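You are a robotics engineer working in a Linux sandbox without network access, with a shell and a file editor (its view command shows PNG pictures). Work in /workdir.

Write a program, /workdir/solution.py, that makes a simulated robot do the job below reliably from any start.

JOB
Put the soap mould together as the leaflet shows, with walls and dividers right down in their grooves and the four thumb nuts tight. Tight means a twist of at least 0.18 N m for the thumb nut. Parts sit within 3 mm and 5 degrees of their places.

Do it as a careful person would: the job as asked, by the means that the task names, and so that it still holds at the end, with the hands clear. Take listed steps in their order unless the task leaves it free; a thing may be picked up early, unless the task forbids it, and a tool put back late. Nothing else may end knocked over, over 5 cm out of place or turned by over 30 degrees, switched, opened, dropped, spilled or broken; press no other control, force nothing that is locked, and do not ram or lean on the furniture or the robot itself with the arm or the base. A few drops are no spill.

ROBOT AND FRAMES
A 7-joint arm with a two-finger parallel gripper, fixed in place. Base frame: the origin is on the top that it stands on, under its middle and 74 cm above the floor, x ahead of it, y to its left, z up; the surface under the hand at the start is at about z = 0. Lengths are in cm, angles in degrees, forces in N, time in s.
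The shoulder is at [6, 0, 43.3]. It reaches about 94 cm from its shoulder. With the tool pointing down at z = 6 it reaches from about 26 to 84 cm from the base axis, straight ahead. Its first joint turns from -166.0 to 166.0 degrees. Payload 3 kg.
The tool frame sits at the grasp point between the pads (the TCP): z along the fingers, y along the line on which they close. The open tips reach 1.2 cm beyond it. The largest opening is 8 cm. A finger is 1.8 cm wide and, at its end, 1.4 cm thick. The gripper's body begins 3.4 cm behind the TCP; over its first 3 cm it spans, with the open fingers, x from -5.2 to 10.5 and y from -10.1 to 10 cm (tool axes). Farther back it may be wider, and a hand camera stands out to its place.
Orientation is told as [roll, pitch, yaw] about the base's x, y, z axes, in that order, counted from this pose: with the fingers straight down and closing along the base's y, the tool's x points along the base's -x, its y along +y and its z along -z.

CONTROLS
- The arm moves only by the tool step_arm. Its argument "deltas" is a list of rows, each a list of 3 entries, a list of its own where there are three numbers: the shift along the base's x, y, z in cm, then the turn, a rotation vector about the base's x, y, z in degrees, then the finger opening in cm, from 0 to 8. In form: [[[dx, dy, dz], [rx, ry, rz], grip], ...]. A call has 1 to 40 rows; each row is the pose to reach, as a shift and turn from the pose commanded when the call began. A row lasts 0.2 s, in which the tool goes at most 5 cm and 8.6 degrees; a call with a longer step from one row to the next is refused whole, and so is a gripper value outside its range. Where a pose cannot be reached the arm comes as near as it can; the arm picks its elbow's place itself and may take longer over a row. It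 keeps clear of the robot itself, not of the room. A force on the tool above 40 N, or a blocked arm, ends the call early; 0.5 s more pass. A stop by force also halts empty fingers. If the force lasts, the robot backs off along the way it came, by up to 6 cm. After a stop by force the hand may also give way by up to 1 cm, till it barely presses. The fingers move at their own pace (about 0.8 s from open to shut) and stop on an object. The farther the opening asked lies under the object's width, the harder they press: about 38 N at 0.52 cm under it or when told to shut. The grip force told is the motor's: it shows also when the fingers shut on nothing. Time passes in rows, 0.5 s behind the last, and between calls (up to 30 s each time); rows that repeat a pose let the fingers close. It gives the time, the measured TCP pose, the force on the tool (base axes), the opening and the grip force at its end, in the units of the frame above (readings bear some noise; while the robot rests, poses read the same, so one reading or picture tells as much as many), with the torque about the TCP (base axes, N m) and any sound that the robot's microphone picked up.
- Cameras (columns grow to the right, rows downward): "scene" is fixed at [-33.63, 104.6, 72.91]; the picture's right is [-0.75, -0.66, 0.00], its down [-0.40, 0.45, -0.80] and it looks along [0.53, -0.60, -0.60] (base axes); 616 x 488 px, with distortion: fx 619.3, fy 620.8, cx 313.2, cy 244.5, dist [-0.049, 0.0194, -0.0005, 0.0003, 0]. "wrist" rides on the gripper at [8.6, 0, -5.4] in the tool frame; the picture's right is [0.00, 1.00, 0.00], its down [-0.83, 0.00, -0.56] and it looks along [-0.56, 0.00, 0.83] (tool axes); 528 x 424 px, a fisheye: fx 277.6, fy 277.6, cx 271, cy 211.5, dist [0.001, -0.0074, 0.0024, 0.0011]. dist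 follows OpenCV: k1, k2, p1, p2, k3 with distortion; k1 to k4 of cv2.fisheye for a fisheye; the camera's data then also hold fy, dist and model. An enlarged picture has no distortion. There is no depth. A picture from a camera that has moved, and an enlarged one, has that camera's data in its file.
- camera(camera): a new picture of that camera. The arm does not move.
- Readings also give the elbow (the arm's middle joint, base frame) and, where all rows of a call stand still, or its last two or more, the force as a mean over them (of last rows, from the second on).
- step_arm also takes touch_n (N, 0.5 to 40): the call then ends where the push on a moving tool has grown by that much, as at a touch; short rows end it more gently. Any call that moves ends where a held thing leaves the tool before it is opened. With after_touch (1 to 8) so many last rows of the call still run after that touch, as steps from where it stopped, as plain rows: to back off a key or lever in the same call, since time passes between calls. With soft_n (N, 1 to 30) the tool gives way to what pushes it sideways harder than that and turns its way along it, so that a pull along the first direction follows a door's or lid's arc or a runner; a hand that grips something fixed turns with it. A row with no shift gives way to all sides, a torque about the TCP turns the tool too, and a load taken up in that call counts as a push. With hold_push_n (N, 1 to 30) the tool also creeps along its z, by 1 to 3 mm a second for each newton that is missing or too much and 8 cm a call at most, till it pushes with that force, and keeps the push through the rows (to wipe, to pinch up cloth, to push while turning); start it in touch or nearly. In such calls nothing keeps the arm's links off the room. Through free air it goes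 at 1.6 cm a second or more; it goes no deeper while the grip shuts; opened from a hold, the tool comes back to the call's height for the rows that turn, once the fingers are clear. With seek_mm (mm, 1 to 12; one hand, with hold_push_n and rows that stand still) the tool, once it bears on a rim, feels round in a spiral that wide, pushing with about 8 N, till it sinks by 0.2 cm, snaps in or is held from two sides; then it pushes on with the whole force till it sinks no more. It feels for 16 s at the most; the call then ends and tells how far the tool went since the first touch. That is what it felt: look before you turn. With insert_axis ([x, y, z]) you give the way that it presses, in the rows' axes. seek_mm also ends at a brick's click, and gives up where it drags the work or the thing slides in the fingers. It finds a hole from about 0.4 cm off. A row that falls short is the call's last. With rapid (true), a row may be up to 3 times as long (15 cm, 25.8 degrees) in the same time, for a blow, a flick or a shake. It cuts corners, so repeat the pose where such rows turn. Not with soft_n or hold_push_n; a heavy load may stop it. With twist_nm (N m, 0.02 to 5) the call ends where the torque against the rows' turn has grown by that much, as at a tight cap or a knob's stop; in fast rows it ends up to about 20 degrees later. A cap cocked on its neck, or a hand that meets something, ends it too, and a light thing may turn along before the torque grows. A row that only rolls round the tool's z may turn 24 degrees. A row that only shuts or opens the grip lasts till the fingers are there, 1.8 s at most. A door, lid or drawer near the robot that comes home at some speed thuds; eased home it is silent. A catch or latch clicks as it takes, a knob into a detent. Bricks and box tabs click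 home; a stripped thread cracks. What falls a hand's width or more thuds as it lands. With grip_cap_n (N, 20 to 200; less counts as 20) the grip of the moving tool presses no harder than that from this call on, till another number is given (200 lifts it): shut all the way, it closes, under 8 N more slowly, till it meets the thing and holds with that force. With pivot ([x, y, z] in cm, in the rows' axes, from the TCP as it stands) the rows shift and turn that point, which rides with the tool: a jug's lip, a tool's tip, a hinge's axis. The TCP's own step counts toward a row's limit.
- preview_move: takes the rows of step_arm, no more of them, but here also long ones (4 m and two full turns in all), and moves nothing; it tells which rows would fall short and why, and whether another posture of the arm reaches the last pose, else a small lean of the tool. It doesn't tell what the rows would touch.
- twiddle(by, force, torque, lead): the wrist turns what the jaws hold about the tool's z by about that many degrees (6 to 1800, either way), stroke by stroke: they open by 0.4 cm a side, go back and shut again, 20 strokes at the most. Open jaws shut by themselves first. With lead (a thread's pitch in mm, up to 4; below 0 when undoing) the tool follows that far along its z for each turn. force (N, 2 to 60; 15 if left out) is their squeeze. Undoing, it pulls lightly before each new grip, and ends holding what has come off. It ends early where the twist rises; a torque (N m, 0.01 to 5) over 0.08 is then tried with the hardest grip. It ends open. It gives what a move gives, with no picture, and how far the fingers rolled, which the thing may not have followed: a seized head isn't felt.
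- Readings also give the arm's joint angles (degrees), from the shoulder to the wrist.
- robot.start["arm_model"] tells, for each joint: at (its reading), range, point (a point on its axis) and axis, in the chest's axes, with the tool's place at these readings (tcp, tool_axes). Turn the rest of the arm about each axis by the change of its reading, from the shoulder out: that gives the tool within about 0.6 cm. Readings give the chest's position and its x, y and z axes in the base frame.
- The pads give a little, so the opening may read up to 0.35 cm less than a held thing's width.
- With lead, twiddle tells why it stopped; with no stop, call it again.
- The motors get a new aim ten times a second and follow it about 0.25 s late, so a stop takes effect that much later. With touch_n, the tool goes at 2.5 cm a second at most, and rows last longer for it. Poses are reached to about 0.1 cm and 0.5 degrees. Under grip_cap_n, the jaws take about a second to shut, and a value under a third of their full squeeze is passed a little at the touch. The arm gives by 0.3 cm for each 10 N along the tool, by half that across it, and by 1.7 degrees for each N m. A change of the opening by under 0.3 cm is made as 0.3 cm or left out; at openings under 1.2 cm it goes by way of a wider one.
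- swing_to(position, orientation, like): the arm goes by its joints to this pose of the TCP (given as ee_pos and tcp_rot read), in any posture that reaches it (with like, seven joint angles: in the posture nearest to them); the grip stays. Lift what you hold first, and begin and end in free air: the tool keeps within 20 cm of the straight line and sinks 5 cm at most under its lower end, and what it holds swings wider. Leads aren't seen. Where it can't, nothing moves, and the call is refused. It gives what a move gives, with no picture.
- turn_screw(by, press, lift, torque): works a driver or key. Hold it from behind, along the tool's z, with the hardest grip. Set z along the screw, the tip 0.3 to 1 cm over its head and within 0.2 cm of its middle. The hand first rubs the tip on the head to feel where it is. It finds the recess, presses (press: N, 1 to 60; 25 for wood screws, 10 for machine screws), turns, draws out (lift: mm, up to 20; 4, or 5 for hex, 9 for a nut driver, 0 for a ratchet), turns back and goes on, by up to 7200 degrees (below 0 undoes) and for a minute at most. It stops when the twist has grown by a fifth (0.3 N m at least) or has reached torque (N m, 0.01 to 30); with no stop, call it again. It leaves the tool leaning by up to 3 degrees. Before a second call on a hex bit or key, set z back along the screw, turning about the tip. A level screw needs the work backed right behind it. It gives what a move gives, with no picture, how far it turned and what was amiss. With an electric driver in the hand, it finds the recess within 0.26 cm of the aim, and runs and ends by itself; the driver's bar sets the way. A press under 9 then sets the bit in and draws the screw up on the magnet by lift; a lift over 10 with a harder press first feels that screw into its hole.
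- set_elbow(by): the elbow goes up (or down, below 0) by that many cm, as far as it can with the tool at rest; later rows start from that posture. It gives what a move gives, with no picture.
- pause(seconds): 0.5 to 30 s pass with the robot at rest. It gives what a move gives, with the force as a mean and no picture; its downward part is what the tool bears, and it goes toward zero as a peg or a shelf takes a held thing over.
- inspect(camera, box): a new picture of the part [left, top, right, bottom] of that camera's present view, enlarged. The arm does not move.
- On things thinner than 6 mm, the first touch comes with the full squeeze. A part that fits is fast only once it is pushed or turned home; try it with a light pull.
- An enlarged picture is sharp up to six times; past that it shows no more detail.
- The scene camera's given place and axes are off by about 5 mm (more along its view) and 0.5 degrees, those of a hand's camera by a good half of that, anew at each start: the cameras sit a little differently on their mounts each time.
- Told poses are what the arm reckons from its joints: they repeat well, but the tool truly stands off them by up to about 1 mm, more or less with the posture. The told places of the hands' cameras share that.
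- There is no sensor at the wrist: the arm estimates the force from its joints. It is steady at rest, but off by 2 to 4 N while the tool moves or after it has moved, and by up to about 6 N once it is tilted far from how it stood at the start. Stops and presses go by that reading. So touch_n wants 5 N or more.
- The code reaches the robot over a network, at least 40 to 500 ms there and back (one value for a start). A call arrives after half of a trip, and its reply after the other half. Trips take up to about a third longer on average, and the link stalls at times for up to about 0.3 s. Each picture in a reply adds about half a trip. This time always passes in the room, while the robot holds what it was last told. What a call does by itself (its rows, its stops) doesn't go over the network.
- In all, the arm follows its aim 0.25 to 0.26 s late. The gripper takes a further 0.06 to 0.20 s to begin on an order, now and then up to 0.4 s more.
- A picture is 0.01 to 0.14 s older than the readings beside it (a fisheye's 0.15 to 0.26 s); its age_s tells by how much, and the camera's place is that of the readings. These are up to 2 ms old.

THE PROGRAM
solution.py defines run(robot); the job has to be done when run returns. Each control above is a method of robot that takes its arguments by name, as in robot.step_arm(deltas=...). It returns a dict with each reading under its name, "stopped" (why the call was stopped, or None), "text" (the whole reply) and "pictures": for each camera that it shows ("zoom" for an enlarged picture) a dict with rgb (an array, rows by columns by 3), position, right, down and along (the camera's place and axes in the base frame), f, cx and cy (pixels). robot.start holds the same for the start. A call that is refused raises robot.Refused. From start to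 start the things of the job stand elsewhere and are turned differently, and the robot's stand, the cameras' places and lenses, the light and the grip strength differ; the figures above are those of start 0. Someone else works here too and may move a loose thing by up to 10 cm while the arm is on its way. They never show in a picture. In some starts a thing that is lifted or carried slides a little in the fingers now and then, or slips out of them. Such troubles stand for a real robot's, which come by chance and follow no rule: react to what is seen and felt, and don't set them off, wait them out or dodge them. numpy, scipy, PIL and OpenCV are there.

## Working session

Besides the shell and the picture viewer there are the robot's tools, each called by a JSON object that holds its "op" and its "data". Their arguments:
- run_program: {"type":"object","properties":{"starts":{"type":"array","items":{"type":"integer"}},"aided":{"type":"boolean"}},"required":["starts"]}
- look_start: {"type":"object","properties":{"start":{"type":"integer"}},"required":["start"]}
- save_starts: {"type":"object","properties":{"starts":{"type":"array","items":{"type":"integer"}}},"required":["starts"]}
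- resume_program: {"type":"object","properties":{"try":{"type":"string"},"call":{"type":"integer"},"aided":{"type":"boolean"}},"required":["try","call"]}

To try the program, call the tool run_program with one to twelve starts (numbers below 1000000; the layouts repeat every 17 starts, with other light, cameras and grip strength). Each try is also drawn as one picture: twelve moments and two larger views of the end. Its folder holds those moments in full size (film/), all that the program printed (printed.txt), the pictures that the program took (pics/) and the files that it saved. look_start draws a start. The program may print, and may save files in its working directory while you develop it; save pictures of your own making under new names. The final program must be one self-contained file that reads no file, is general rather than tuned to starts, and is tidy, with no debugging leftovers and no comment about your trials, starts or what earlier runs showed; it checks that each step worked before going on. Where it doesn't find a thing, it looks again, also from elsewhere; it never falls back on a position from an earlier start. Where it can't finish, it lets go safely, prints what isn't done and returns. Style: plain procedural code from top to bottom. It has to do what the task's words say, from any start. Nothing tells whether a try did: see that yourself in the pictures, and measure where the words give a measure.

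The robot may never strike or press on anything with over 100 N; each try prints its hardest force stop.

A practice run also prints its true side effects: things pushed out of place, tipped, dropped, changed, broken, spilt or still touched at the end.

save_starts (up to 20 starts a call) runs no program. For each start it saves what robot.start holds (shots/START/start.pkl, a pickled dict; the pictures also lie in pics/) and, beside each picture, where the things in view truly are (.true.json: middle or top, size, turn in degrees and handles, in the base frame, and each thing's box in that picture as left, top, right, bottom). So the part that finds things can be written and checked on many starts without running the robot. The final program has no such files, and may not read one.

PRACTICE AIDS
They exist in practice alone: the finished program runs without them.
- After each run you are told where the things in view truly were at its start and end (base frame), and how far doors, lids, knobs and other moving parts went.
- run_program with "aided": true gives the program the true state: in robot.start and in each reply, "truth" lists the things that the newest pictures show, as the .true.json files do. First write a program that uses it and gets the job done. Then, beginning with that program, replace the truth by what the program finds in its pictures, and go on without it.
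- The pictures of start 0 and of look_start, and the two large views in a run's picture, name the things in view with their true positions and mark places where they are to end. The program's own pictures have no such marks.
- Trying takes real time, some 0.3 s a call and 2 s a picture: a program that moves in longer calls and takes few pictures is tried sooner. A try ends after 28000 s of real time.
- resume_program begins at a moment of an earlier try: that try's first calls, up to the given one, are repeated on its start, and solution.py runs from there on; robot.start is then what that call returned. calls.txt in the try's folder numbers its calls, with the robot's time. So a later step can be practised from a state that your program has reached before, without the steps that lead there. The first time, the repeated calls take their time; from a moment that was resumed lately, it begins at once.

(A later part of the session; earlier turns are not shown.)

{"op": "run_program", "data": {"starts": [34,36,37,40,43,45,46,47,49,50,52,57], "aided": true}}

```text
start 34: the program ran to its end; ended at 724 s after 443 calls; force stops 0; side effects: none; picture: runs/021_start34/film.png
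truly, at the start (base frame, cm): side wall middle [33.5, 60.0, 3.5], turned -180.0 degrees; end wall middle [34.5, 66.0, 3.5], turned -180.0 degrees; clamp bar middle [29.3, 78.0, 1.8], turned -69.0 degrees; side wall middle [33.5, 22.0, 3.5], turned 0.0 degrees; end wall middle [34.5, 16.0, 3.5], turned 0.0 degrees; clamp bar middle [39.0, -2.8, 1.4], turned 19.0 degrees; long divider middle [34.5, 71.5, 3.4], turned 0.0 degrees; short divider middle [34.5, 10.5, 3.4], turned 0.0 degrees; thumb nut middle [12.9, 56.8, 1.2], turned -50.0 degrees; thumb nut middle [9.7, 42.3, 1.2], turned -34.0 degrees; thumb nut middle [10.3, 35.1, 1.2], turned -129.0 degrees; thumb nut middle [9.7, 30.0, 1.2], turned -67.0 degrees; mould base middle [34.5, 41.0, 5.4], turned -90.0 degrees; mould work board middle [31.5, 41.0, 1.2], turned -90.0 degrees; soap mould leaflet middle [59.2, 39.8, 13.3], turned -90.0 degrees
truly, at the end (base frame, cm): side wall middle [27.6, 40.8, 5.5], turned -90.0 degrees; end wall middle [34.4, 50.4, 5.5], turned 180.0 degrees; clamp bar middle [34.5, 52.2, 8.3], turned -90.0 degrees; side wall middle [41.3, 40.9, 5.5], turned 90.0 degrees; end wall middle [34.4, 31.2, 5.5], turned 0.0 degrees; clamp bar middle [34.5, 29.7, 8.3], turned -90.0 degrees; long divider middle [34.4, 40.8, 5.4], turned 90.0 degrees; short divider middle [34.4, 40.8, 5.4], turned 0.0 degrees; thumb nut middle [41.3, 52.1, 10.6], turned -58.0 degrees; thumb nut middle [27.7, 52.1, 10.6], turned 39.0 degrees; thumb nut middle [27.7, 29.7, 10.6], turned -58.0 degrees; thumb nut middle [41.3, 29.7, 10.6], turned -9.0 degrees; mould base middle [34.5, 40.9, 5.4], turned -90.0 degrees; mould work board middle [31.5, 41.0, 1.2], turned -90.0 degrees; soap mould leaflet middle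 [59.2, 39.8, 13.3], turned -90.0 degrees
The mould is put together.

start 36: the program ran to its end; ended at 821 s after 497 calls; force stops 0; side effects: none; picture: runs/021_start36/film.png
truly, at the start (base frame, cm): side wall middle [33.5, 60.0, 3.5], turned 180.0 degrees; end wall middle [34.5, 66.0, 3.5], turned 180.0 degrees; clamp bar middle [29.0, 76.2, 1.8], turned -95.0 degrees; side wall middle [33.5, 22.0, 3.5], turned 0.0 degrees; end wall middle [34.5, 16.0, 3.5], turned 0.0 degrees; clamp bar middle [37.7, -4.5, 0.6], turned -93.0 degrees; long divider middle [34.5, 71.5, 3.4], turned 0.0 degrees; short divider middle [34.5, 10.5, 3.4], turned 0.0 degrees; thumb nut middle [16.9, 48.4, 2.4], turned 0.0 degrees; thumb nut middle [11.6, 46.7, 1.2], turned -133.0 degrees; thumb nut middle [13.8, 39.8, 1.2], turned 68.0 degrees; thumb nut middle [11.1, 27.4, 1.2], turned 51.0 degrees; mould base middle [34.5, 41.0, 5.4], turned -90.0 degrees; mould work board middle [31.5, 41.0, 1.2], turned -90.0 degrees; soap mould leaflet middle [59.3, 44.0, 13.3], turned -89.0 degrees
truly, at the end (base frame, cm): side wall middle [27.5, 41.2, 5.5], turned -90.0 degrees; end wall middle [34.3, 50.9, 5.5], turned -180.0 degrees; clamp bar middle [34.3, 52.4, 8.3], turned -90.0 degrees; side wall middle [41.1, 41.3, 5.5], turned 90.0 degrees; end wall middle [34.3, 31.7, 5.5], turned 0.0 degrees; clamp bar middle [34.3, 30.0, 8.3], turned -90.0 degrees; long divider middle [34.3, 41.3, 5.4], turned 90.0 degrees; short divider middle [34.3, 41.3, 5.4], turned 0.0 degrees; thumb nut middle [27.6, 30.0, 10.6], turned -61.0 degrees; thumb nut middle [27.5, 52.4, 10.6], turned -46.0 degrees; thumb nut middle [41.1, 52.4, 10.6], turned 57.0 degrees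; thumb nut middle [41.2, 30.0, 10.6], turned 75.0 degrees; mould base middle [34.3, 41.2, 5.4], turned -90.0 degrees; mould work board middle [31.4, 41.1, 1.2], turned -90.0 degrees; soap mould leaflet middle [59.3, 44.0, 13.3], turned -89.0 degrees
The mould is put together.

start 37: the program ran to its end; ended at 935 s after 483 calls; force stops 0; side effects: none; picture: runs/021_start37/film.png
truly, at the start (base frame, cm): side wall middle [33.5, 55.0, 3.5], turned 180.0 degrees; end wall middle [34.5, 61.0, 3.5], turned 180.0 degrees; clamp bar middle [31.8, 76.4, 1.7], turned -71.0 degrees; side wall middle [33.5, 17.0, 3.5], turned 0.0 degrees; end wall middle [34.5, 11.0, 3.5], turned 0.0 degrees; clamp bar middle [39.8, -1.4, 1.8], turned -91.0 degrees; long divider middle [34.5, 66.5, 3.4], turned 0.0 degrees; short divider middle [34.5, 5.5, 3.4], turned 0.0 degrees; thumb nut middle [19.0, 43.7, 2.4], turned -21.0 degrees; thumb nut middle [19.0, 39.5, 2.4], turned -90.0 degrees; thumb nut middle [18.1, 34.0, 2.4], turned 160.0 degrees; thumb nut middle [11.4, 32.2, 1.2], turned -139.0 degrees; soap mould leaflet middle [58.5, 36.0, 13.3], turned -90.0 degrees; mould base middle [34.5, 36.0, 5.4], turned -90.0 degrees; mould work board middle [31.5, 36.0, 1.2], turned -90.0 degrees
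truly, at the end (base frame, cm): side wall middle [27.8, 36.1, 5.5], turned -90.0 degrees; end wall middle [34.7, 45.7, 5.5], turned 180.0 degrees; clamp bar middle [34.6, 47.3, 8.3], turned -90.0 degrees; side wall middle [41.4, 36.1, 5.5], turned 90.0 degrees; end wall middle [34.7, 26.5, 5.5], turned 0.0 degrees; clamp bar middle [34.6, 24.9, 8.3], turned 90.0 degrees; long divider middle [34.7, 36.1, 5.4], turned 90.0 degrees; short divider middle [34.7, 36.2, 5.4], turned 0.0 degrees; thumb nut middle [27.8, 24.9, 10.7], turned -67.0 degrees; thumb nut middle [27.8, 47.3, 10.6], turned 161.0 degrees; thumb nut middle [41.4, 47.3, 10.6], turned 115.0 degrees; thumb nut middle [41.4, 24.9, 10.6], turned -83.0 degrees; mould base middle [34.6, 36.1, 5.4], turned -90.0 degrees; mould work board middle [31.5, 36.0, 1.2], turned -90.0 degrees; soap mould leaflet middle [58.5, 36.0, 13.3], turned -90.0 degrees
The mould is put together.

start 40: the program ran to its end; ended at 820 s after 530 calls; force stops 0; side effects: none; picture: runs/021_start40/film.png
truly, at the start (base frame, cm): side wall middle [20.0, 33.5, 3.5], turned -90.0 degrees; end wall middle [14.0, 34.5, 3.5], turned -90.0 degrees; clamp bar middle [0.2, 40.2, 1.8], turned 28.0 degrees; side wall middle [58.0, 33.5, 3.5], turned 90.0 degrees; end wall middle [64.0, 34.5, 3.5], turned 90.0 degrees; clamp bar middle [82.0, 33.0, 1.5], turned -65.0 degrees; long divider middle [8.5, 34.5, 3.4], turned 90.0 degrees; short divider middle [69.5, 34.5, 3.4], turned 90.0 degrees; thumb nut middle [31.8, 10.4, 1.2], turned -114.0 degrees; thumb nut middle [34.8, 16.1, 2.4], turned -14.0 degrees; thumb nut middle [42.4, 15.2, 2.4], turned 111.0 degrees; thumb nut middle [46.9, 13.2, 1.3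], turned 1.0 degrees; mould base middle [39.0, 34.5, 5.4], turned 0.0 degrees; mould work board middle [39.0, 31.5, 1.2], turned 0.0 degrees; soap mould leaflet middle [39.0, 58.5, 13.3], turned 0.0 degrees
truly, at the end (base frame, cm): side wall middle [38.8, 27.9, 5.5], turned 0.0 degrees; end wall middle [29.2, 34.7, 5.5], turned -90.0 degrees; clamp bar middle [27.7, 34.7, 8.3], turned 0.0 degrees; side wall middle [38.9, 41.5, 5.5], turned 180.0 degrees; end wall middle [48.5, 34.7, 5.5], turned 90.0 degrees; clamp bar middle [50.1, 34.6, 8.3], turned 0.0 degrees; long divider middle [38.8, 34.7, 5.4], turned 0.0 degrees; short divider middle [38.8, 34.7, 5.4], turned 90.0 degrees; thumb nut middle [50.1, 41.4, 10.6], turned -140.0 degrees; thumb nut middle [27.7, 27.8, 10.6], turned 177.0 degrees; thumb nut middle [50.1, 27.8, 10.6], turned 73.0 degrees; thumb nut middle [27.7, 41.4, 10.6], turned 173.0 degrees; mould base middle [38.9, 34.6, 5.4], turned 0.0 degrees; mould work board middle [39.0, 31.6, 1.2], turned 0.0 degrees; soap mould leaflet middle [39.0, 58.5, 13.3], turned 0.0 degrees
solution.py:1036: UserWarning: Gimbal lock detected. Setting third angle to zero since it is not possible to uniquely determine all angles.
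  trace("located", kind.name, frame, quality)
The mould is put together.

start 43: the program ran to its end; ended at 963 s after 536 calls; force stops 0; side effects: none; picture: runs/021_start43/film.png
truly, at the start (base frame, cm): side wall middle [33.5, 60.0, 3.5], turned -180.0 degrees; end wall middle [34.5, 66.0, 3.5], turned -180.0 degrees; clamp bar middle [36.5, 77.5, 1.8], turned -90.0 degrees; side wall middle [33.5, 22.0, 3.5], turned 0.0 degrees; end wall middle [34.5, 16.0, 3.5], turned 0.0 degrees; clamp bar middle [36.1, -5.0, 1.3], turned -6.0 degrees; long divider middle [34.5, 71.5, 3.4], turned 0.0 degrees; short divider middle [34.5, 10.5, 3.4], turned 0.0 degrees; thumb nut middle [18.2, 46.9, 2.4], turned -20.0 degrees; thumb nut middle [13.7, 42.5, 1.2], turned 5.0 degrees; thumb nut middle [14.1, 32.6, 1.2], turned 54.0 degrees; thumb nut middle [19.0, 30.5, 2.4], turned -90.0 degrees; soap mould leaflet middle [59.2, 42.9, 13.3], turned -89.0 degrees; mould base middle [34.5, 41.0, 5.4], turned -90.0 degrees; mould work board middle [31.5, 41.0, 1.2], turned -90.0 degrees
truly, at the end (base frame, cm): side wall middle [27.7, 40.9, 5.5], turned -90.0 degrees; end wall middle [34.5, 50.5, 5.5], turned -180.0 degrees; clamp bar middle [34.4, 52.2, 8.3], turned -90.0 degrees; side wall middle [41.3, 40.9, 5.5], turned 90.0 degrees; end wall middle [34.6, 31.3, 5.5], turned 0.0 degrees; clamp bar middle [34.5, 29.8, 8.3], turned -90.0 degrees; long divider middle [34.6, 40.9, 5.4], turned 90.0 degrees; short divider middle [34.5, 40.9, 5.4], turned 0.0 degrees; thumb nut middle [27.6, 29.8, 10.6], turned -5.0 degrees; thumb nut middle [41.2, 29.8, 10.6], turned 156.0 degrees; thumb nut middle [27.6, 52.2, 10.6], turned 50.0 degrees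; thumb nut middle [41.2, 52.2, 10.6], turned -149.0 degrees; mould base middle [34.4, 41.0, 5.4], turned -90.0 degrees; mould work board middle [31.5, 41.0, 1.2], turned -90.0 degrees; soap mould leaflet middle [59.2, 42.9, 13.3], turned -89.0 degrees
The mould is put together.

start 45: the program ran to its end; ended at 751 s after 470 calls; force stops 0; side effects: none; picture: runs/021_start45/film.png
truly, at the start (base frame, cm): side wall middle [33.5, 55.0, 3.5], turned 180.0 degrees; end wall middle [34.5, 61.0, 3.5], turned 180.0 degrees; clamp bar middle [28.0, 76.2, 1.8], turned -134.0 degrees; side wall middle [33.5, 17.0, 3.5], turned 0.0 degrees; end wall middle [34.5, 11.0, 3.5], turned 0.0 degrees; clamp bar middle [37.3, -9.3, 1.3], turned -35.0 degrees; long divider middle [34.5, 66.5, 3.4], turned 0.0 degrees; short divider middle [34.5, 5.5, 3.4], turned 0.0 degrees; thumb nut middle [16.1, 53.2, 2.4], turned 93.0 degrees; thumb nut middle [17.2, 40.1, 2.4], turned -33.0 degrees; thumb nut middle [12.1, 27.9, 1.2], turned 139.0 degrees; thumb nut middle [19.0, 25.5, 2.4], turned -90.0 degrees
truly, at the end (base frame, cm): side wall middle [27.7, 35.9, 5.5], turned -90.0 degrees; end wall middle [34.5, 45.4, 5.5], turned -180.0 degrees; clamp bar middle [34.5, 47.1, 8.3], turned 90.0 degrees; side wall middle [41.3, 35.9, 5.5], turned 90.0 degrees; end wall middle [34.5, 26.3, 5.5], turned 0.0 degrees; clamp bar middle [34.5, 24.7, 8.3], turned -90.0 degrees; long divider middle [34.5, 35.8, 5.4], turned 90.0 degrees; short divider middle [34.5, 35.9, 5.4], turned 0.0 degrees; thumb nut middle [41.3, 24.7, 10.6], turned 148.0 degrees; thumb nut middle [27.7, 24.7, 10.6], turned -97.0 degrees; thumb nut middle [27.7, 47.1, 10.6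], turned -136.0 degrees; thumb nut middle [41.3, 47.1, 10.6], turned 118.0 degrees; mould base middle [34.5, 35.9, 5.4], turned -90.0 degrees; mould work board middle [31.5, 36.0, 1.2], turned -90.0 degrees; soap mould leaflet middle [59.0, 33.8, 13.3], turned -91.0 degrees
The mould is put together.

start 46: the program ran to its end; ended at 1001 s after 554 calls; force stops 1, the hardest at 40 N; side effects: none; picture: runs/021_start46/film.png
truly, at the start (base frame, cm): side wall middle [33.5, 55.0, 3.5], turned -180.0 degrees; end wall middle [34.5, 61.0, 3.5], turned -180.0 degrees; clamp bar middle [36.5, 72.5, 1.8], turned -90.0 degrees; side wall middle [33.5, 17.0, 3.5], turned 0.0 degrees; end wall middle [34.5, 11.0, 3.5], turned 0.0 degrees; clamp bar middle [39.6, -8.3, 1.3], turned -123.0 degrees; long divider middle [34.5, 66.5, 3.4], turned 0.0 degrees; short divider middle [34.5, 5.5, 3.4], turned 0.0 degrees; thumb nut middle [13.0, 45.7, 1.2], turned 55.0 degrees; thumb nut middle [9.4, 41.3, 1.2], turned 87.0 degrees; thumb nut middle [9.8, 28.9, 1.2], turned -127.0 degrees; thumb nut middle [15.4, 27.3, 2.4], turned 104.0 degrees; mould work board middle [31.5, 36.0, 1.2], turned -90.0 degrees; mould base middle [34.5, 36.0, 5.4], turned -90.0 degrees
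truly, at the end (base frame, cm): side wall middle [27.7, 36.1, 5.5], turned -90.0 degrees; end wall middle [34.6, 45.7, 5.5], turned 180.0 degrees; clamp bar middle [34.4, 47.4, 8.3], turned -90.0 degrees; side wall middle [41.3, 36.1, 5.5], turned 90.0 degrees; end wall middle [34.5, 26.5, 5.5], turned 0.0 degrees; clamp bar middle [34.5, 25.0, 8.3], turned 90.0 degrees; long divider middle [34.6, 36.0, 5.4], turned 90.0 degrees; short divider middle [34.5, 36.1, 5.4], turned 0.0 degrees; thumb nut middle [27.7, 47.3, 10.6], turned 36.0 degrees; thumb nut middle [41.3, 24.9, 10.6], turned 142.0 degrees; thumb nut middle [27.7, 24.9, 10.6], turned -38.0 degrees; thumb nut middle [41.3, 47.3, 10.6], turned -138.0 degrees; mould base middle [34.5, 36.1, 5.4], turned -90.0 degrees; mould work board middle [31.5, 36.1, 1.2], turned -90.0 degrees; soap mould leaflet middle [59.3, 34.9, 13.3], turned -90.0 degrees
Trying again: the side wall has slipped out of the fingers.
Trying again: the clamp bar cannot be brought to its place in this hold.
Trying again: the clamp bar cannot be brought to its place in this hold.
The mould is put together.

start 47: the program ran to its end; ended at 834 s after 484 calls; force stops 0; side effects: none; picture: runs/021_start47/film.png
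truly, at the start (base frame, cm): side wall middle [33.5, 55.0, 3.5], turned -180.0 degrees; end wall middle [34.5, 61.0, 3.5], turned -180.0 degrees; clamp bar middle [37.0, 76.8, 1.6], turned 109.0 degrees; side wall middle [33.5, 17.0, 3.5], turned 0.0 degrees; end wall middle [34.5, 11.0, 3.5], turned 0.0 degrees; clamp bar middle [35.2, -6.4, 1.5], turned 10.0 degrees; long divider middle [34.5, 66.5, 3.4], turned 0.0 degrees; short divider middle [34.5, 5.5, 3.4], turned 0.0 degrees; thumb nut middle [17.9, 44.0, 2.4], turned -117.0 degrees; thumb nut middle [19.0, 39.5, 2.4], turned -90.0 degrees; thumb nut middle [13.8, 33.9, 1.2], turned -38.0 degrees; thumb nut middle [15.7, 26.8, 2.4], turned -150.0 degrees; soap mould leaflet middle [58.5, 36.0, 13.3], turned -90.0 degrees; mould base middle [34.5, 36.0, 5.4], turned -90.0 degrees
truly, at the end (base frame, cm): side wall middle [27.6, 35.9, 5.5], turned -90.0 degrees; end wall middle [34.4, 45.5, 5.5], turned -180.0 degrees; clamp bar middle [34.4, 47.2, 8.3], turned 90.0 degrees; side wall middle [41.2, 35.9, 5.5], turned 90.0 degrees; end wall middle [34.4, 26.2, 5.5], turned 0.0 degrees; clamp bar middle [34.4, 24.8, 8.3], turned -90.0 degrees; long divider middle [34.4, 35.8, 5.4], turned 90.0 degrees; short divider middle [34.4, 35.9, 5.4], turned 0.0 degrees; thumb nut middle [41.2, 24.8, 10.6], turned -121.0 degrees; thumb nut middle [27.6, 47.2, 10.6], turned -125.0 degrees; thumb nut middle [27.6, 24.8, 10.6], turned -61.0 degrees; thumb nut middle [41.2, 47.2, 10.6], turned 88.0 degrees; mould base middle [34.4, 36.0, 5.4], turned -90.0 degrees; mould work board middle [31.5, 36.0, 1.2], turned -90.0 degrees; soap mould leaflet middle [58.5, 36.0, 13.3], turned -90.0 degrees
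The mould is put together.

start 49: the program ran to its end; ended at 1050 s after 562 calls; force stops 0; side effects: none; picture: runs/021_start49/film.png
truly, at the start (base frame, cm): side wall middle [33.5, 60.0, 3.5], turned 180.0 degrees; end wall middle [34.5, 66.0, 3.5], turned 180.0 degrees; clamp bar middle [28.9, 78.8, 1.8], turned -119.0 degrees; side wall middle [33.5, 22.0, 3.5], turned 0.0 degrees; end wall middle [34.5, 16.0, 3.5], turned 0.0 degrees; clamp bar middle [32.7, -4.4, 1.2], turned -53.0 degrees; long divider middle [34.5, 71.5, 3.4], turned 0.0 degrees; short divider middle [34.5, 10.5, 3.4], turned 0.0 degrees; thumb nut middle [9.5, 51.3, 1.2], turned 61.0 degrees; thumb nut middle [13.6, 45.1, 1.2], turned 117.0 degrees; thumb nut middle [17.5, 37.0, 2.4], turned -98.0 degrees; thumb nut middle [19.0, 30.5, 2.4], turned -90.0 degrees; mould work board middle [31.5, 41.0, 1.2], turned -90.0 degrees; mould base middle [34.5, 41.0, 5.4], turned -90.0 degrees
truly, at the end (base frame, cm): side wall middle [27.7, 40.9, 5.5], turned -90.0 degrees; end wall middle [34.5, 50.4, 5.5], turned -180.0 degrees; clamp bar middle [34.5, 52.1, 8.3], turned 90.0 degrees; side wall middle [41.2, 40.9, 5.5], turned 90.0 degrees; end wall middle [34.5, 31.2, 5.5], turned 0.0 degrees; clamp bar middle [34.4, 29.8, 8.3], turned -90.0 degrees; long divider middle [34.5, 40.9, 5.4], turned 90.0 degrees; short divider middle [34.5, 40.9, 5.4], turned -180.0 degrees; thumb nut middle [41.2, 29.7, 10.6], turned 122.0 degrees; thumb nut middle [27.6, 52.1, 10.6], turned -101.0 degrees; thumb nut middle [41.2, 52.1, 10.6], turned -142.0 degrees; thumb nut middle [27.6, 29.7, 10.6], turned -136.0 degrees; mould base middle [34.4, 40.9, 5.4], turned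 -90.0 degrees; mould work board middle [31.5, 41.0, 1.2], turned -90.0 degrees; soap mould leaflet middle [58.9, 41.1, 13.3], turned -89.0 degrees
solution.py:1036: UserWarning: Gimbal lock detected. Setting third angle to zero since it is not possible to uniquely determine all angles.
  trace("located", kind.name, frame, quality)
The mould is put together.

start 50: the program ran to its end; ended at 1043 s after 525 calls; force stops 0; side effects: none; picture: runs/021_start50/film.png
truly, at the start (base frame, cm): side wall middle [33.5, 60.0, 3.5], turned 180.0 degrees; end wall middle [34.5, 66.0, 3.5], turned 180.0 degrees; clamp bar middle [27.6, 79.5, 1.8], turned -92.0 degrees; side wall middle [33.5, 22.0, 3.5], turned 0.0 degrees; end wall middle [34.5, 16.0, 3.5], turned 0.0 degrees; clamp bar middle [32.0, 1.6, 1.8], turned 60.0 degrees; long divider middle [34.5, 71.5, 3.4], turned 0.0 degrees; short divider middle [34.5, 10.5, 3.4], turned 0.0 degrees; thumb nut middle [11.6, 53.2, 1.2], turned 91.0 degrees; thumb nut middle [11.6, 47.7, 1.2], turned -104.0 degrees; thumb nut middle [9.0, 33.8, 1.2], turned 97.0 degrees; thumb nut middle [11.6, 26.8, 1.2], turned 164.0 degrees; soap mould leaflet middle [58.7, 39.7, 13.3], turned -90.0 degrees; mould base middle [34.5, 41.0, 5.4], turned -90.0 degrees; mould work board middle [31.5, 41.0, 1.2], turned -90.0 degrees
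truly, at the end (base frame, cm): side wall middle [27.7, 41.1, 5.5], turned -90.0 degrees; end wall middle [34.6, 50.7, 5.5], turned -180.0 degrees; clamp bar middle [34.5, 52.3, 8.3], turned -90.0 degrees; side wall middle [41.3, 41.0, 5.5], turned 90.0 degrees; end wall middle [34.5, 31.4, 5.5], turned 0.0 degrees; clamp bar middle [34.5, 29.9, 8.3], turned -90.0 degrees; long divider middle [34.6, 41.0, 5.4], turned 90.0 degrees; short divider middle [34.6, 41.0, 5.4], turned 0.0 degrees; thumb nut middle [41.3, 29.9, 10.6], turned 152.0 degrees; thumb nut middle [41.3, 52.3, 10.6], turned -28.0 degrees; thumb nut middle [27.7, 52.3, 10.6], turned -174.0 degrees; thumb nut middle [27.7, 29.9, 10.6], turned -137.0 degrees; mould base middle [34.5, 41.1, 5.4], turned -90.0 degrees; mould work board middle [31.5, 41.0, 1.2], turned -90.0 degrees; soap mould leaflet middle [58.7, 39.7, 13.3], turned -90.0 degrees
Trying again: the fingers met something on the way to the thumb nut.
Trying again: the fingers met something on the way to the thumb nut.
The mould is put together.

start 52: the program crashed; ended at 1501 s after 828 calls; force stops 0; side effects: none; picture: runs/021_start52/film.png
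truly, at the start (base frame, cm): side wall middle [33.5, 50.0, 3.5], turned -180.0 degrees; end wall middle [34.5, 56.0, 3.5], turned -180.0 degrees; clamp bar middle [37.1, 69.4, 1.8], turned 69.0 degrees; side wall middle [33.5, 12.0, 3.5], turned 0.0 degrees; end wall middle [34.5, 6.0, 3.5], turned 0.0 degrees; clamp bar middle [27.5, -8.2, 1.8], turned -46.0 degrees; long divider middle [34.5, 61.5, 3.4], turned 0.0 degrees; short divider middle [34.5, 0.5, 3.4], turned 0.0 degrees; thumb nut middle [13.7, 46.7, 1.2], turned -171.0 degrees; thumb nut middle [10.7, 33.6, 1.2], turned 2.0 degrees; thumb nut middle [14.0, 28.1, 1.2], turned -1.0 degrees; thumb nut middle [9.9, 22.3, 1.2], turned -178.0 degrees; mould base middle [34.5, 31.0, 5.4], turned -90.0 degrees; mould work board middle [31.5, 31.0, 1.2], turned -90.0 degrees; soap mould leaflet middle [58.5, 31.0, 13.3], turned -90.0 degrees
truly, at the end (base frame, cm): side wall middle [27.7, 30.9, 5.5], turned -90.0 degrees; end wall middle [34.5, 40.5, 5.5], turned 180.0 degrees; clamp bar middle [34.4, 42.1, 8.3], turned -90.0 degrees; side wall middle [41.3, 30.9, 5.5], turned 90.0 degrees; end wall middle [34.5, 21.2, 5.5], turned 0.0 degrees; clamp bar middle [34.4, 19.8, 8.3], turned -90.0 degrees; long divider middle [34.5, 30.9, 5.4], turned 90.0 degrees; short divider middle [34.5, 30.9, 5.4], turned 0.0 degrees; thumb nut middle [13.7, 46.7, 1.2], turned -171.0 degrees; thumb nut middle [10.7, 33.6, 1.2], turned 2.0 degrees; thumb nut middle [14.0, 28.1, 1.2], turned -1.0 degrees; thumb nut middle [9.9, 22.3, 1.2], turned -178.0 degrees; mould work board middle [31.5, 31.0, 1.2], turned -90.0 degrees; mould base middle [34.5, 31.0, 5.4], turned -90.0 degrees
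Trying again: the clamp bar cannot be reached.
Trying again: no clamp bar is to be found.
Traceback (most recent call last):
  File "solution.py", line 1682, in run
    try: _run(Spy(robot))
         ~~~~^^^^^^^^^^^^
  File "solution.py", line 1626, in run
    fit_all(kind)
    ~~~~~~~^^^^^^
  File "solution.py", line 1613, in fit_all
    advance(kind)
    ~~~~~~~^^^^^^
  File "solution.py", line 1573, in advance
    part = locate(kind)
  File "solution.py", line 1027, in locate
    search([kind], [near] + sorted(SEARCH_PLACES, key=lambda place: np.linalg.norm(place - near)))
    ~~~~~~^^^^^^^^^^^^^^^^^^^^^^^^^^^^^^^^^^^^^^^^^^^^^^^^^^^^^^^^^^^^^^^^^^^^^^^^^^^^^^^^^^^^^^^^
  File "solution.py", line 873, in search
    note_parts([look()], kinds)
                ~~~~^^
  File "solution.py", line 390, in look
    S.robot.pause(seconds=0.5)
    ~~~~~~~~~~~~~^^^^^^^^^^^^^
  File "solution.py", line 1669, in call
    if S.reading['t']>CAP: raise SystemError('time cap')
                           ^^^^^^^^^^^^^^^^^^^^^^^^^^^^^
SystemError: time cap

start 57: the program ran to its end; ended at 1029 s after 565 calls; force stops 0; side effects: none; picture: runs/021_start57/film.png
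truly, at the start (base frame, cm): side wall middle [20.0, 33.5, 3.5], turned -90.0 degrees; end wall middle [14.0, 34.5, 3.5], turned -90.0 degrees; clamp bar middle [0.2, 40.2, 1.8], turned 28.0 degrees; side wall middle [58.0, 33.5, 3.5], turned 90.0 degrees; end wall middle [64.0, 34.5, 3.5], turned 90.0 degrees; clamp bar middle [82.0, 33.0, 1.5], turned -65.0 degrees; long divider middle [8.5, 34.5, 3.4], turned 90.0 degrees; short divider middle [69.5, 34.5, 3.4], turned 90.0 degrees; thumb nut middle [31.8, 10.4, 1.2], turned -114.0 degrees; thumb nut middle [34.8, 16.1, 2.4], turned -14.0 degrees; thumb nut middle [42.4, 15.2, 2.4], turned 111.0 degrees; thumb nut middle [46.9, 13.2, 1.3], turned 1.0 degrees; soap mould leaflet middle [39.0, 58.5, 13.3], turned 0.0 degrees; mould base middle [39.0, 34.5, 5.4], turned 0.0 degrees; mould work board middle [39.0, 31.5, 1.2], turned 0.0 degrees
truly, at the end (base frame, cm): side wall middle [38.8, 27.9, 5.5], turned 0.0 degrees; end wall middle [48.5, 34.8, 5.5], turned 90.0 degrees; clamp bar middle [27.6, 34.7, 8.3], turned 0.0 degrees; side wall middle [38.9, 41.5, 5.5], turned 180.0 degrees; end wall middle [29.2, 34.8, 5.5], turned -90.0 degrees; clamp bar middle [50.0, 34.7, 8.3], turned 0.0 degrees; long divider middle [38.8, 34.8, 5.4], turned 0.0 degrees; short divider middle [38.8, 34.7, 5.4], turned 90.0 degrees; thumb nut middle [50.1, 41.4, 10.6], turned -142.0 degrees; thumb nut middle [27.7, 27.8, 10.6], turned -62.0 degrees; thumb nut middle [50.1, 27.8, 10.6], turned 71.0 degrees; thumb nut middle [27.7, 41.4, 10.6], turned -52.0 degrees; mould base middle [38.9, 34.6, 5.4], turned 0.0 degrees; mould work board middle [39.0, 31.6, 1.2], turned 0.0 degrees; soap mould leaflet middle [39.0, 58.5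, 13.3], turned 0.0 degrees
Trying again: the side wall has slipped out of the fingers.
solution.py:1036: UserWarning: Gimbal lock detected. Setting third angle to zero since it is not possible to uniquely determine all angles.
  trace("located", kind.name, frame, quality)
Trying again: the fingers did not get the thumb nut.
The mould is put together.
```

```bash
cd /workdir; ls; ls runs | tail -30; wc -l src/*.py; nproc
```

```text
__pycache__
dev
mk.sh
pics
runs
shots
solution.py
src
start0
017_start4
017_start6
018_start1
018_start14
018_start6
019_start8
020_start18
020_start20
020_start21
020_start22
020_start23
020_start24
020_start25
020_start27
020_start30
020_start31
020_start32
020_start33
021_start34
021_start36
021_start37
021_start40
021_start43
021_start45
021_start46
021_start47
021_start49
021_start50
021_start52
021_start57
  130 src/10_head.py
  233 src/20_arm.py
  113 src/30_cam.py
  230 src/40_see.py
  341 src/50_find.py
  332 src/60_handle.py
  259 src/70_job.py
 1638 total
2
```

```bash
cd /workdir; cat src/10_head.py src/20_arm.py
```

```text
"""Puts the soap mould together: side walls, end walls, dividers, clamp bars, thumb nuts.

Lengths are in cm and angles in degrees. A pose is a 4 x 4 matrix. A part's own frame sits in the
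middle of its top face, with x along its length, y toward its grooves and z up.
"""
import itertools
from types import SimpleNamespace as Record

import cv2
import numpy as np
from scipy import ndimage
from scipy.optimize import least_squares, linprog
from scipy.spatial.transform import Rotation

# The kit. Notches are (place along the length, width, depth) and holes (place, radius). A part is
# held so far off its middle and so deep under its top; it starts to engage so high over its seat.
BASE = Record(name="base", size=(26.6, 17.2, 0.2), stuff="white", notches=[], holes=[])
SIDE = Record(name="side wall", count=2, size=(26.0, 2.0, 4.5), stuff="wood", offset=1.0, depth=1.6, entry=6.4,
              notches=[(-9.6, 1.3, 0.6), (0.0, 0.5, 0.6), (9.6, 1.3, 0.6)], holes=[(-11.2, 0.375), (11.2, 0.375)])
END = Record(name="end wall", count=2, size=(12.7, 1.2, 4.5), stuff="wood", offset=0.0, depth=1.6, entry=4.5,
             notches=[(0.0, 0.5, 0.4)], holes=[])
LONG = Record(name="long divider", count=1, size=(18.7, 0.4, 4.4), stuff="blue", offset=1.0, depth=1.6, entry=4.5,
              notches=[(0.0, 0.5, 0.4)], holes=[])
SHORT = Record(name="short divider", count=1, size=(12.7, 0.4, 4.4), stuff="blue", offset=-1.7, depth=1.6, entry=4.5,
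               notches=[], holes=[])
BAR = Record(name="clamp bar", count=2, size=(17.0, 3.4, 1.2), stuff="red", offset=0.0, depth=-0.12, entry=1.9,
             notches=[], holes=[(-6.8, 0.4), (6.8, 0.4)])
NUT = Record(name="thumb nut", count=4, size=(2.6, 2.6, 2.4), stuff="black", entry=0.7, notches=[], holes=[])
KIT = [SIDE, END, LONG, SHORT, BAR, NUT]
STUD_U, STUD_V, STUD_HEIGHT, STUD_RADIUS = 11.2, 6.8, 6.4, 0.3
KNOB_RADIUS, KNOB_HEIGHT, COLLAR_RADIUS, THREAD_LEAD = 1.27, 1.25, 0.85, 1.0
TWIST, LEAST_TWIST = 0.25, 0.21
BOARD_TOP, BASE_TOP = 1.2, 3.2
BOARD = ((-40.0, -19.5, -BASE_TOP), (40.0, 13.5, BOARD_TOP - BASE_TOP))
RACK_PLACES = {END.name: 4.5, LONG.name: 7.0, SHORT.name: 4.5}
ON_FLAT = (0.3, 0.3, 0.003, 0.01, 0.01, 1.5)

# Colour weights that are higher on a stuff than round it, and their least sum for each unit of brightness.
LIKENESS = {"white": np.array([0, 0, 1.0]), "wood": np.array([0, 1.0, -1.0]), "blue": np.array([-1.0, 0, 1.0]),
            "red": np.array([1.0, -1.7, 0]), "black": np.array([-1.0, 0, 0])}
LEAST = {"white": 0.75, "wood": 0.15, "blue": 0.15, "red": -0.05}

# The robot: its hand as boxes in the tool frame, its camera's mount and the stand under it.
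TIP = 1.2
HAND_BOXES = [((-2.1, -10.1, -10.0), (2.1, 10.1, -3.4)), ((-5.2, -1.7, -8.2), (-3.0, 1.7, -4.6)),
              ((-4.5, -4.5, -17.0), (4.5, 4.5, -10.0))]
CAMERA_OUTLINE = [(7.6, -6.3), (8.6, -5.6), (9.6, -5.0), (10.9, -7.0), (9.0, -8.3), (6.0, -7.4), (4.0, -8.4)]
LENS = np.array([8.6, 0.0, -5.43])
STAND = ((-20.5, -12.5, 6.8), (15.2, 21.3, 10.2))
SHOULDER = np.array([6.0, 0.0])
DOWN = np.diag([-1.0, 1.0, -1.0])
UP = np.array([0.0, 0.0, 1.0])
TRAVEL_Z, LOOKOUT_Z = 15.5, 34.0
SEARCH_PLACES = np.array([(u, v, -BASE_TOP) for u, v in (
    (35, -1), (10, -19), (-8, -19), (-35, -1), (-46, -6), (-22, -22), (0, -30), (22, -22), (46, -6), (24, 6), (0, 0), (-24, 6))])

S = Record()


class Trouble(Exception):
    """A step did not work out."""


# ---------------------------------------------------------------- poses

def turn(vector):
    return cv2.Rodrigues(np.radians(np.array(vector, float)))[0]


def turn_vector(matrix):
    return Rotation.from_matrix(matrix).as_rotvec(degrees=True)


def pose(place=(0, 0, 0), axes=np.eye(3)):
    result = np.eye(4)
    result[:3, :3], result[:3, 3] = axes, place
    return result


def level(place, yaw=0.0):
    return pose(place, turn([0, 0, yaw]))


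def hand_down(place, yaw):
    """The tool pointing down, its camera looking toward the given yaw."""
    return pose(place, turn([0, 0, yaw]) @ DOWN)


def shifted(frame, shift):
    return pose(frame[:3, 3] + shift, frame[:3, :3])


def apply(frame, points):
    return np.asarray(points, float) @ frame[:3, :3].T + frame[:3, 3]


def inv(frame):
    return np.linalg.inv(frame)


def unit(vector):
    return vector / (np.linalg.norm(vector, axis=-1, keepdims=True) + 1e-12)


def heading(vector):
    return np.degrees(np.arctan2(vector[1], vector[0]))


def wrap(angle, low=-180.0):
    return (angle - low) % 360 + low


def tilt(frame):
    return np.degrees(np.arccos(np.clip(frame[2, 2], -1, 1)))


def level_way(yaw):
    return np.array([np.cos(np.radians(yaw)), np.sin(np.radians(yaw)), 0.0])


def nudged(frame, change):
    """A pose shifted along and turned about its own axes."""
    return frame @ pose(change[:3], turn(change[3:]))


def apart(a, b):
    """The level distance between two poses."""
    return np.linalg.norm(a[:2, 3] - b[:2, 3])


# ---------------------------------------------------------------- reach and clearance

def forward(joints):
    """The tool's pose, the Jacobian and the joints' places for given joint angles."""
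    model, frame, axes, places = S.model, pose(S.chest), [], []
    for axis, point, angle in zip(model["axis"], model["point"], np.asarray(joints) - model["at"]):
        axis = unit(np.array(axis))
        axes.append(frame[:3, :3] @ axis)
        places.append(apply(frame, point))
        rotation = turn(axis * angle)
        frame = frame @ pose(point - rotation @ point, rotation)
    tool = frame @ pose(model["tcp"], np.array(model["tool_axes"]).T)
    axes, places = np.array(axes), np.array(places)
    return tool, np.vstack([np.cross(axes, tool[:3, 3] - places).T, 30 * axes.T]), places


def posture(tool):
    """Joint angles with the elbow up that reach a pose, or None."""
    low, high = np.array(S.model["range"]).T + np.array([[2, 2, 144, 24, 2, 2, 8], [-2, -2, -144, -1, -2, -2, -8]])
    bearing = heading(tool[:2, 3] - SHOULDER)
    joints = np.array([bearing, 25, 0, 115, 0, 40, wrap(bearing + 90 - heading(tool[:, 1]), -225)])
    for count in range(45):
        now, jacobian, _ = forward(joints)
        error = np.r_[tool[:3, 3] - now[:3, 3], 30 * np.radians(turn_vector(tool[:3, :3] @ now[:3, :3].T))]
        if count > 12 and np.linalg.norm(error) < 0.03:
            return joints if low[6] < joints[6] < high[6] else None
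        pull = -np.radians(joints) * [0, 0, 0.3, 0, 0.15, 0, 0] * (count < 25)
        damping = np.eye(6) * (4 if count < 10 else 0.3)
        change = pull + jacobian.T @ np.linalg.solve(jacobian @ jacobian.T + damping, error - jacobian @ pull)
        joints = np.clip(joints + np.degrees(change) / max(1, abs(change).max() / 0.3), low, high)
    return None


def box(frame, low, high):
    """A box as the way into its frame and its half sizes."""
    low, high = np.array(low, float), np.array(high, float)
    return inv(frame @ pose((low + high) / 2)), (high - low) / 2


def part_box(kind, frame):
    length, width, height = kind.size
    return box(frame, (-length / 2, -width / 2, -height), (length / 2, width / 2, 0))


def box_points(low, high, gap):
    sides = [np.linspace(a, b, int(np.ceil((b - a) / gap)) + 1) for a, b in zip(low, high)]
    points = np.stack(np.meshgrid(*sides), -1).reshape(-1, 3)
    return points[(np.isclose(points, low) | np.isclose(points, high)).any(1)]


def part_points(kind):
    length, width, height = kind.size
    return box_points((-length / 2, -width / 2, -height), (length / 2, width / 2, 0), 0.8)


def finger_boxes(opening):
    half = opening / 2
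    one = [((-0.9, half, -1.0), (0.9, half + 1.4, TIP)), ((-1.05, half + 0.8, -3.4), (1.05, half + 2.5, -1.0))]
    return one + [((low[0], -high[1], low[2]), (high[0], -low[1], high[2])) for low, high in one]


def hand_points(opening):
    return np.vstack([S.body_points] + [box_points(low, high, 0.7) for low, high in finger_boxes(opening)])


def box_gaps(points, boxes):
    """Each point's distance to the nearest box; below zero inside."""
    result = np.full(len(points), 99.0)
    for into, half in boxes:
        out = abs(apply(into, points)) - half
        result = np.minimum(result, np.linalg.norm(np.maximum(out, 0), axis=1) + np.minimum(out.max(1), 0))
    return result


def gaps(points, boxes):
    """Each point's distance to the nearest box or the table."""
    return np.minimum(points[:, 2], box_gaps(points, boxes))


def part_boxes(parts, margin=0.0):
    return [(into, half + [margin, margin, 0]) for into, half in (part_box(part.kind, part.pose) for part in parts)]


def obstacles(skip=None):
    """Boxes round everything known, except for one part."""
    return S.fixtures + part_boxes([part for part in S.loose + S.fitted if part is not skip])


def clearance(tool, opening, skip=None):
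    """The room round the fingers, or that round the hand less a margin if this is less."""
    near = [(into, half) for into, half in obstacles(skip) if (abs(apply(into, tool[:3, 3])) < half + 20).all()]
    room = gaps(apply(tool, hand_points(opening)), near)
    room[:len(S.body_points)] -= 0.4
    return room.min()


def reachable(tool):
    """Whether the arm reaches a pose with its wrist clear of things."""
    wrist = apply(tool, [0, 0, -20.7]) - [*SHOULDER, S.chest[2]]
    joints = posture(tool) if np.linalg.norm(wrist) < 82 else None
    return joints is not None and gaps(forward(joints)[2][5:7], S.fixtures).min() > 6.5


# ---------------------------------------------------------------- moving

def measured():
    axes = Rotation.from_euler("xyz", S.reading["tcp_rot"], degrees=True).as_matrix() @ DOWN
    return pose(S.reading["ee_pos"], axes)


def check_load():
    """Keeps track of the part in the hand, and makes sure that the fingers still have it."""
    part = S.held
    if part is not None:
        part.pose = S.aim @ part.in_hand
        if "left the tool" in str(S.reading["stopped"]) or S.reading["gripper_width"] < 0.4 * part.kind.size[1]:
            S.held, S.dropped, S.way_out = None, part, []
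            raise Trouble(f"the {part.kind.name} has slipped out of the fingers")


def run_rows(poses, opening=None, **options):
    """Sends the tool through the poses; tells whether it got to the last one unhindered."""
    opening = S.opening if opening is None else opening
    start = S.aim
    rows = [[(row[:3, 3] - start[:3, 3]).tolist(), turn_vector(row[:3, :3] @ start[:3, :3].T).tolist(),
             float(opening)] for row in poses]
    try:
        S.reading = S.robot.step_arm(deltas=rows, **options)
    except S.robot.Refused as refusal:
        raise Trouble(f"a move was refused ({refusal})")
    S.opening, now = opening, measured()
    off = np.linalg.norm(now[:3, 3] - poses[-1][:3, 3])
    twist = np.linalg.norm(turn_vector(now[:3, :3] @ poses[-1][:3, :3].T))
    arrived = not S.reading["stopped"] and off < 0.7 and twist < 2.5 and "hold_push_n" not in options
    S.aim = poses[-1] if arrived else now
    check_load()
    return arrived


def line(start, end, stride=3.0, swing=7.0):
    shift, spin = end[:3, 3] - start[:3, 3], turn_vector(end[:3, :3] @ start[:3, :3].T)
    count = int(min(38, max(1, np.ceil(np.linalg.norm(shift) / stride), np.ceil(np.linalg.norm(spin) / swing))))
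    return [pose(start[:3, 3] + shift * k / count, turn(spin * k / count) @ start[:3, :3])
            for k in range(1, count + 1)]


def move(goal, opening=None, stride=3.0, **options):
    """A straight move; tells whether the tool arrived."""
    return run_rows(line(S.aim, goal, stride) + [goal], opening, **options)


def set_fingers(opening):
    run_rows([S.aim], opening)
    return S.reading["gripper_width"]


def overhead(tool):
    """The nearest pose in free air at travelling height with the same attitude, or None."""
    outward = unit(np.array([*(tool[:2, 3] - SHOULDER), 0]))
    sense = 1 if np.linalg.norm(tool[:2, 3] - SHOULDER) < 50 else -1
    for step in (0, 1.5, 3, 5, 7, 10, 14):
        top = shifted(tool, UP * max(0, TRAVEL_Z - tool[2, 3]) + sense * step * outward)
        if clearance(top, S.opening) > 1.0 and reachable(top):
            return top
    return None


def swung(goal, joints):
    """One move by the joints; tells whether the robot took it."""
    angles = Rotation.from_matrix(goal[:3, :3] @ DOWN).as_euler("xyz", degrees=True)
    try:
        S.reading = S.robot.swing_to(position=goal[:3, 3].tolist(), orientation=angles.tolist(),
                                     like=joints.tolist())
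    except S.robot.Refused:
        trace("refused", S.aim, goal, joints.round(), S.reading["joint angles"])
        return False
    arrived = not S.reading["stopped"] and np.linalg.norm(measured()[:3, 3] - goal[:3, 3]) < 1.0
    S.aim = goal if arrived else measured()
    check_load()
    if not arrived:
        raise Trouble(f"a move was stopped ({S.reading['stopped']})")
    return True


def swing(goal, splits=3):
    """A move by the joints, cut into shorter ones where it is refused or would bulge out into something."""
    joints, now = posture(goal), np.array(S.reading["joint angles"])
    if joints is None:
        raise Trouble("a place is out of reach")
    points = hand_points(S.opening)
    if S.held is not None:
        points = np.vstack([points, apply(S.held.in_hand, part_points(S.held.kind))])
    boxes = obstacles()
    way = [forward(now + (joints - now) * share)[0] for share in np.linspace(0, 1, 13)]
    room = [gaps(apply(tool, points), boxes).min() for tool in way]
    if min(room) > min(room[0], room[-1], 3.0) - (0.6 if splits else 1.5) and swung(goal, joints):
        return
    halfway = (S.aim[:3, 3] + goal[:3, 3]) / 2
    for place in (halfway + 2 * UP, way[6][:3, 3] + 4 * UP, way[6][:3, 3] + 10 * UP) if splits else ():
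        middle = overhead(pose(place, way[6][:3, :3]))
        if middle is not None:
            swing(middle, splits - 1)
            swing(goal, splits - 1)
            return
    raise Trouble("the arm finds no free way")


def rise():
    """Takes the tool up to travelling height: the way it came down, or else straight up."""
    way, S.way_out = S.way_out or [shifted(S.aim, UP * np.clip(TRAVEL_Z - S.aim[2, 3], 0, 5))], []
    if S.aim[2, 3] < TRAVEL_Z - 0.1:
        for step in way:
            if step[2, 3] > S.aim[2, 3] + 0.1 and not move(step, stride=1.5):
                break
    if S.aim[2, 3] < TRAVEL_Z - 0.1:
        top = overhead(S.aim)
        if not move(shifted(S.aim, UP * (TRAVEL_Z - S.aim[2, 3])) if top is None else top) and S.aim[2, 3] < 13:
            raise Trouble("the way up is blocked")


def travel(goal):
    """Goes over everything to a pose in free air."""
    rise()
    if not (apart(S.aim, goal) < 6 and posture_change(goal) < 20 and move(goal)):
        swing(goal)


def posture_change(goal):
    """The largest change of a joint angle that a pose takes."""
    joints = posture(goal)
    return 999.0 if joints is None else abs(joints - S.reading["joint angles"]).max()
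```

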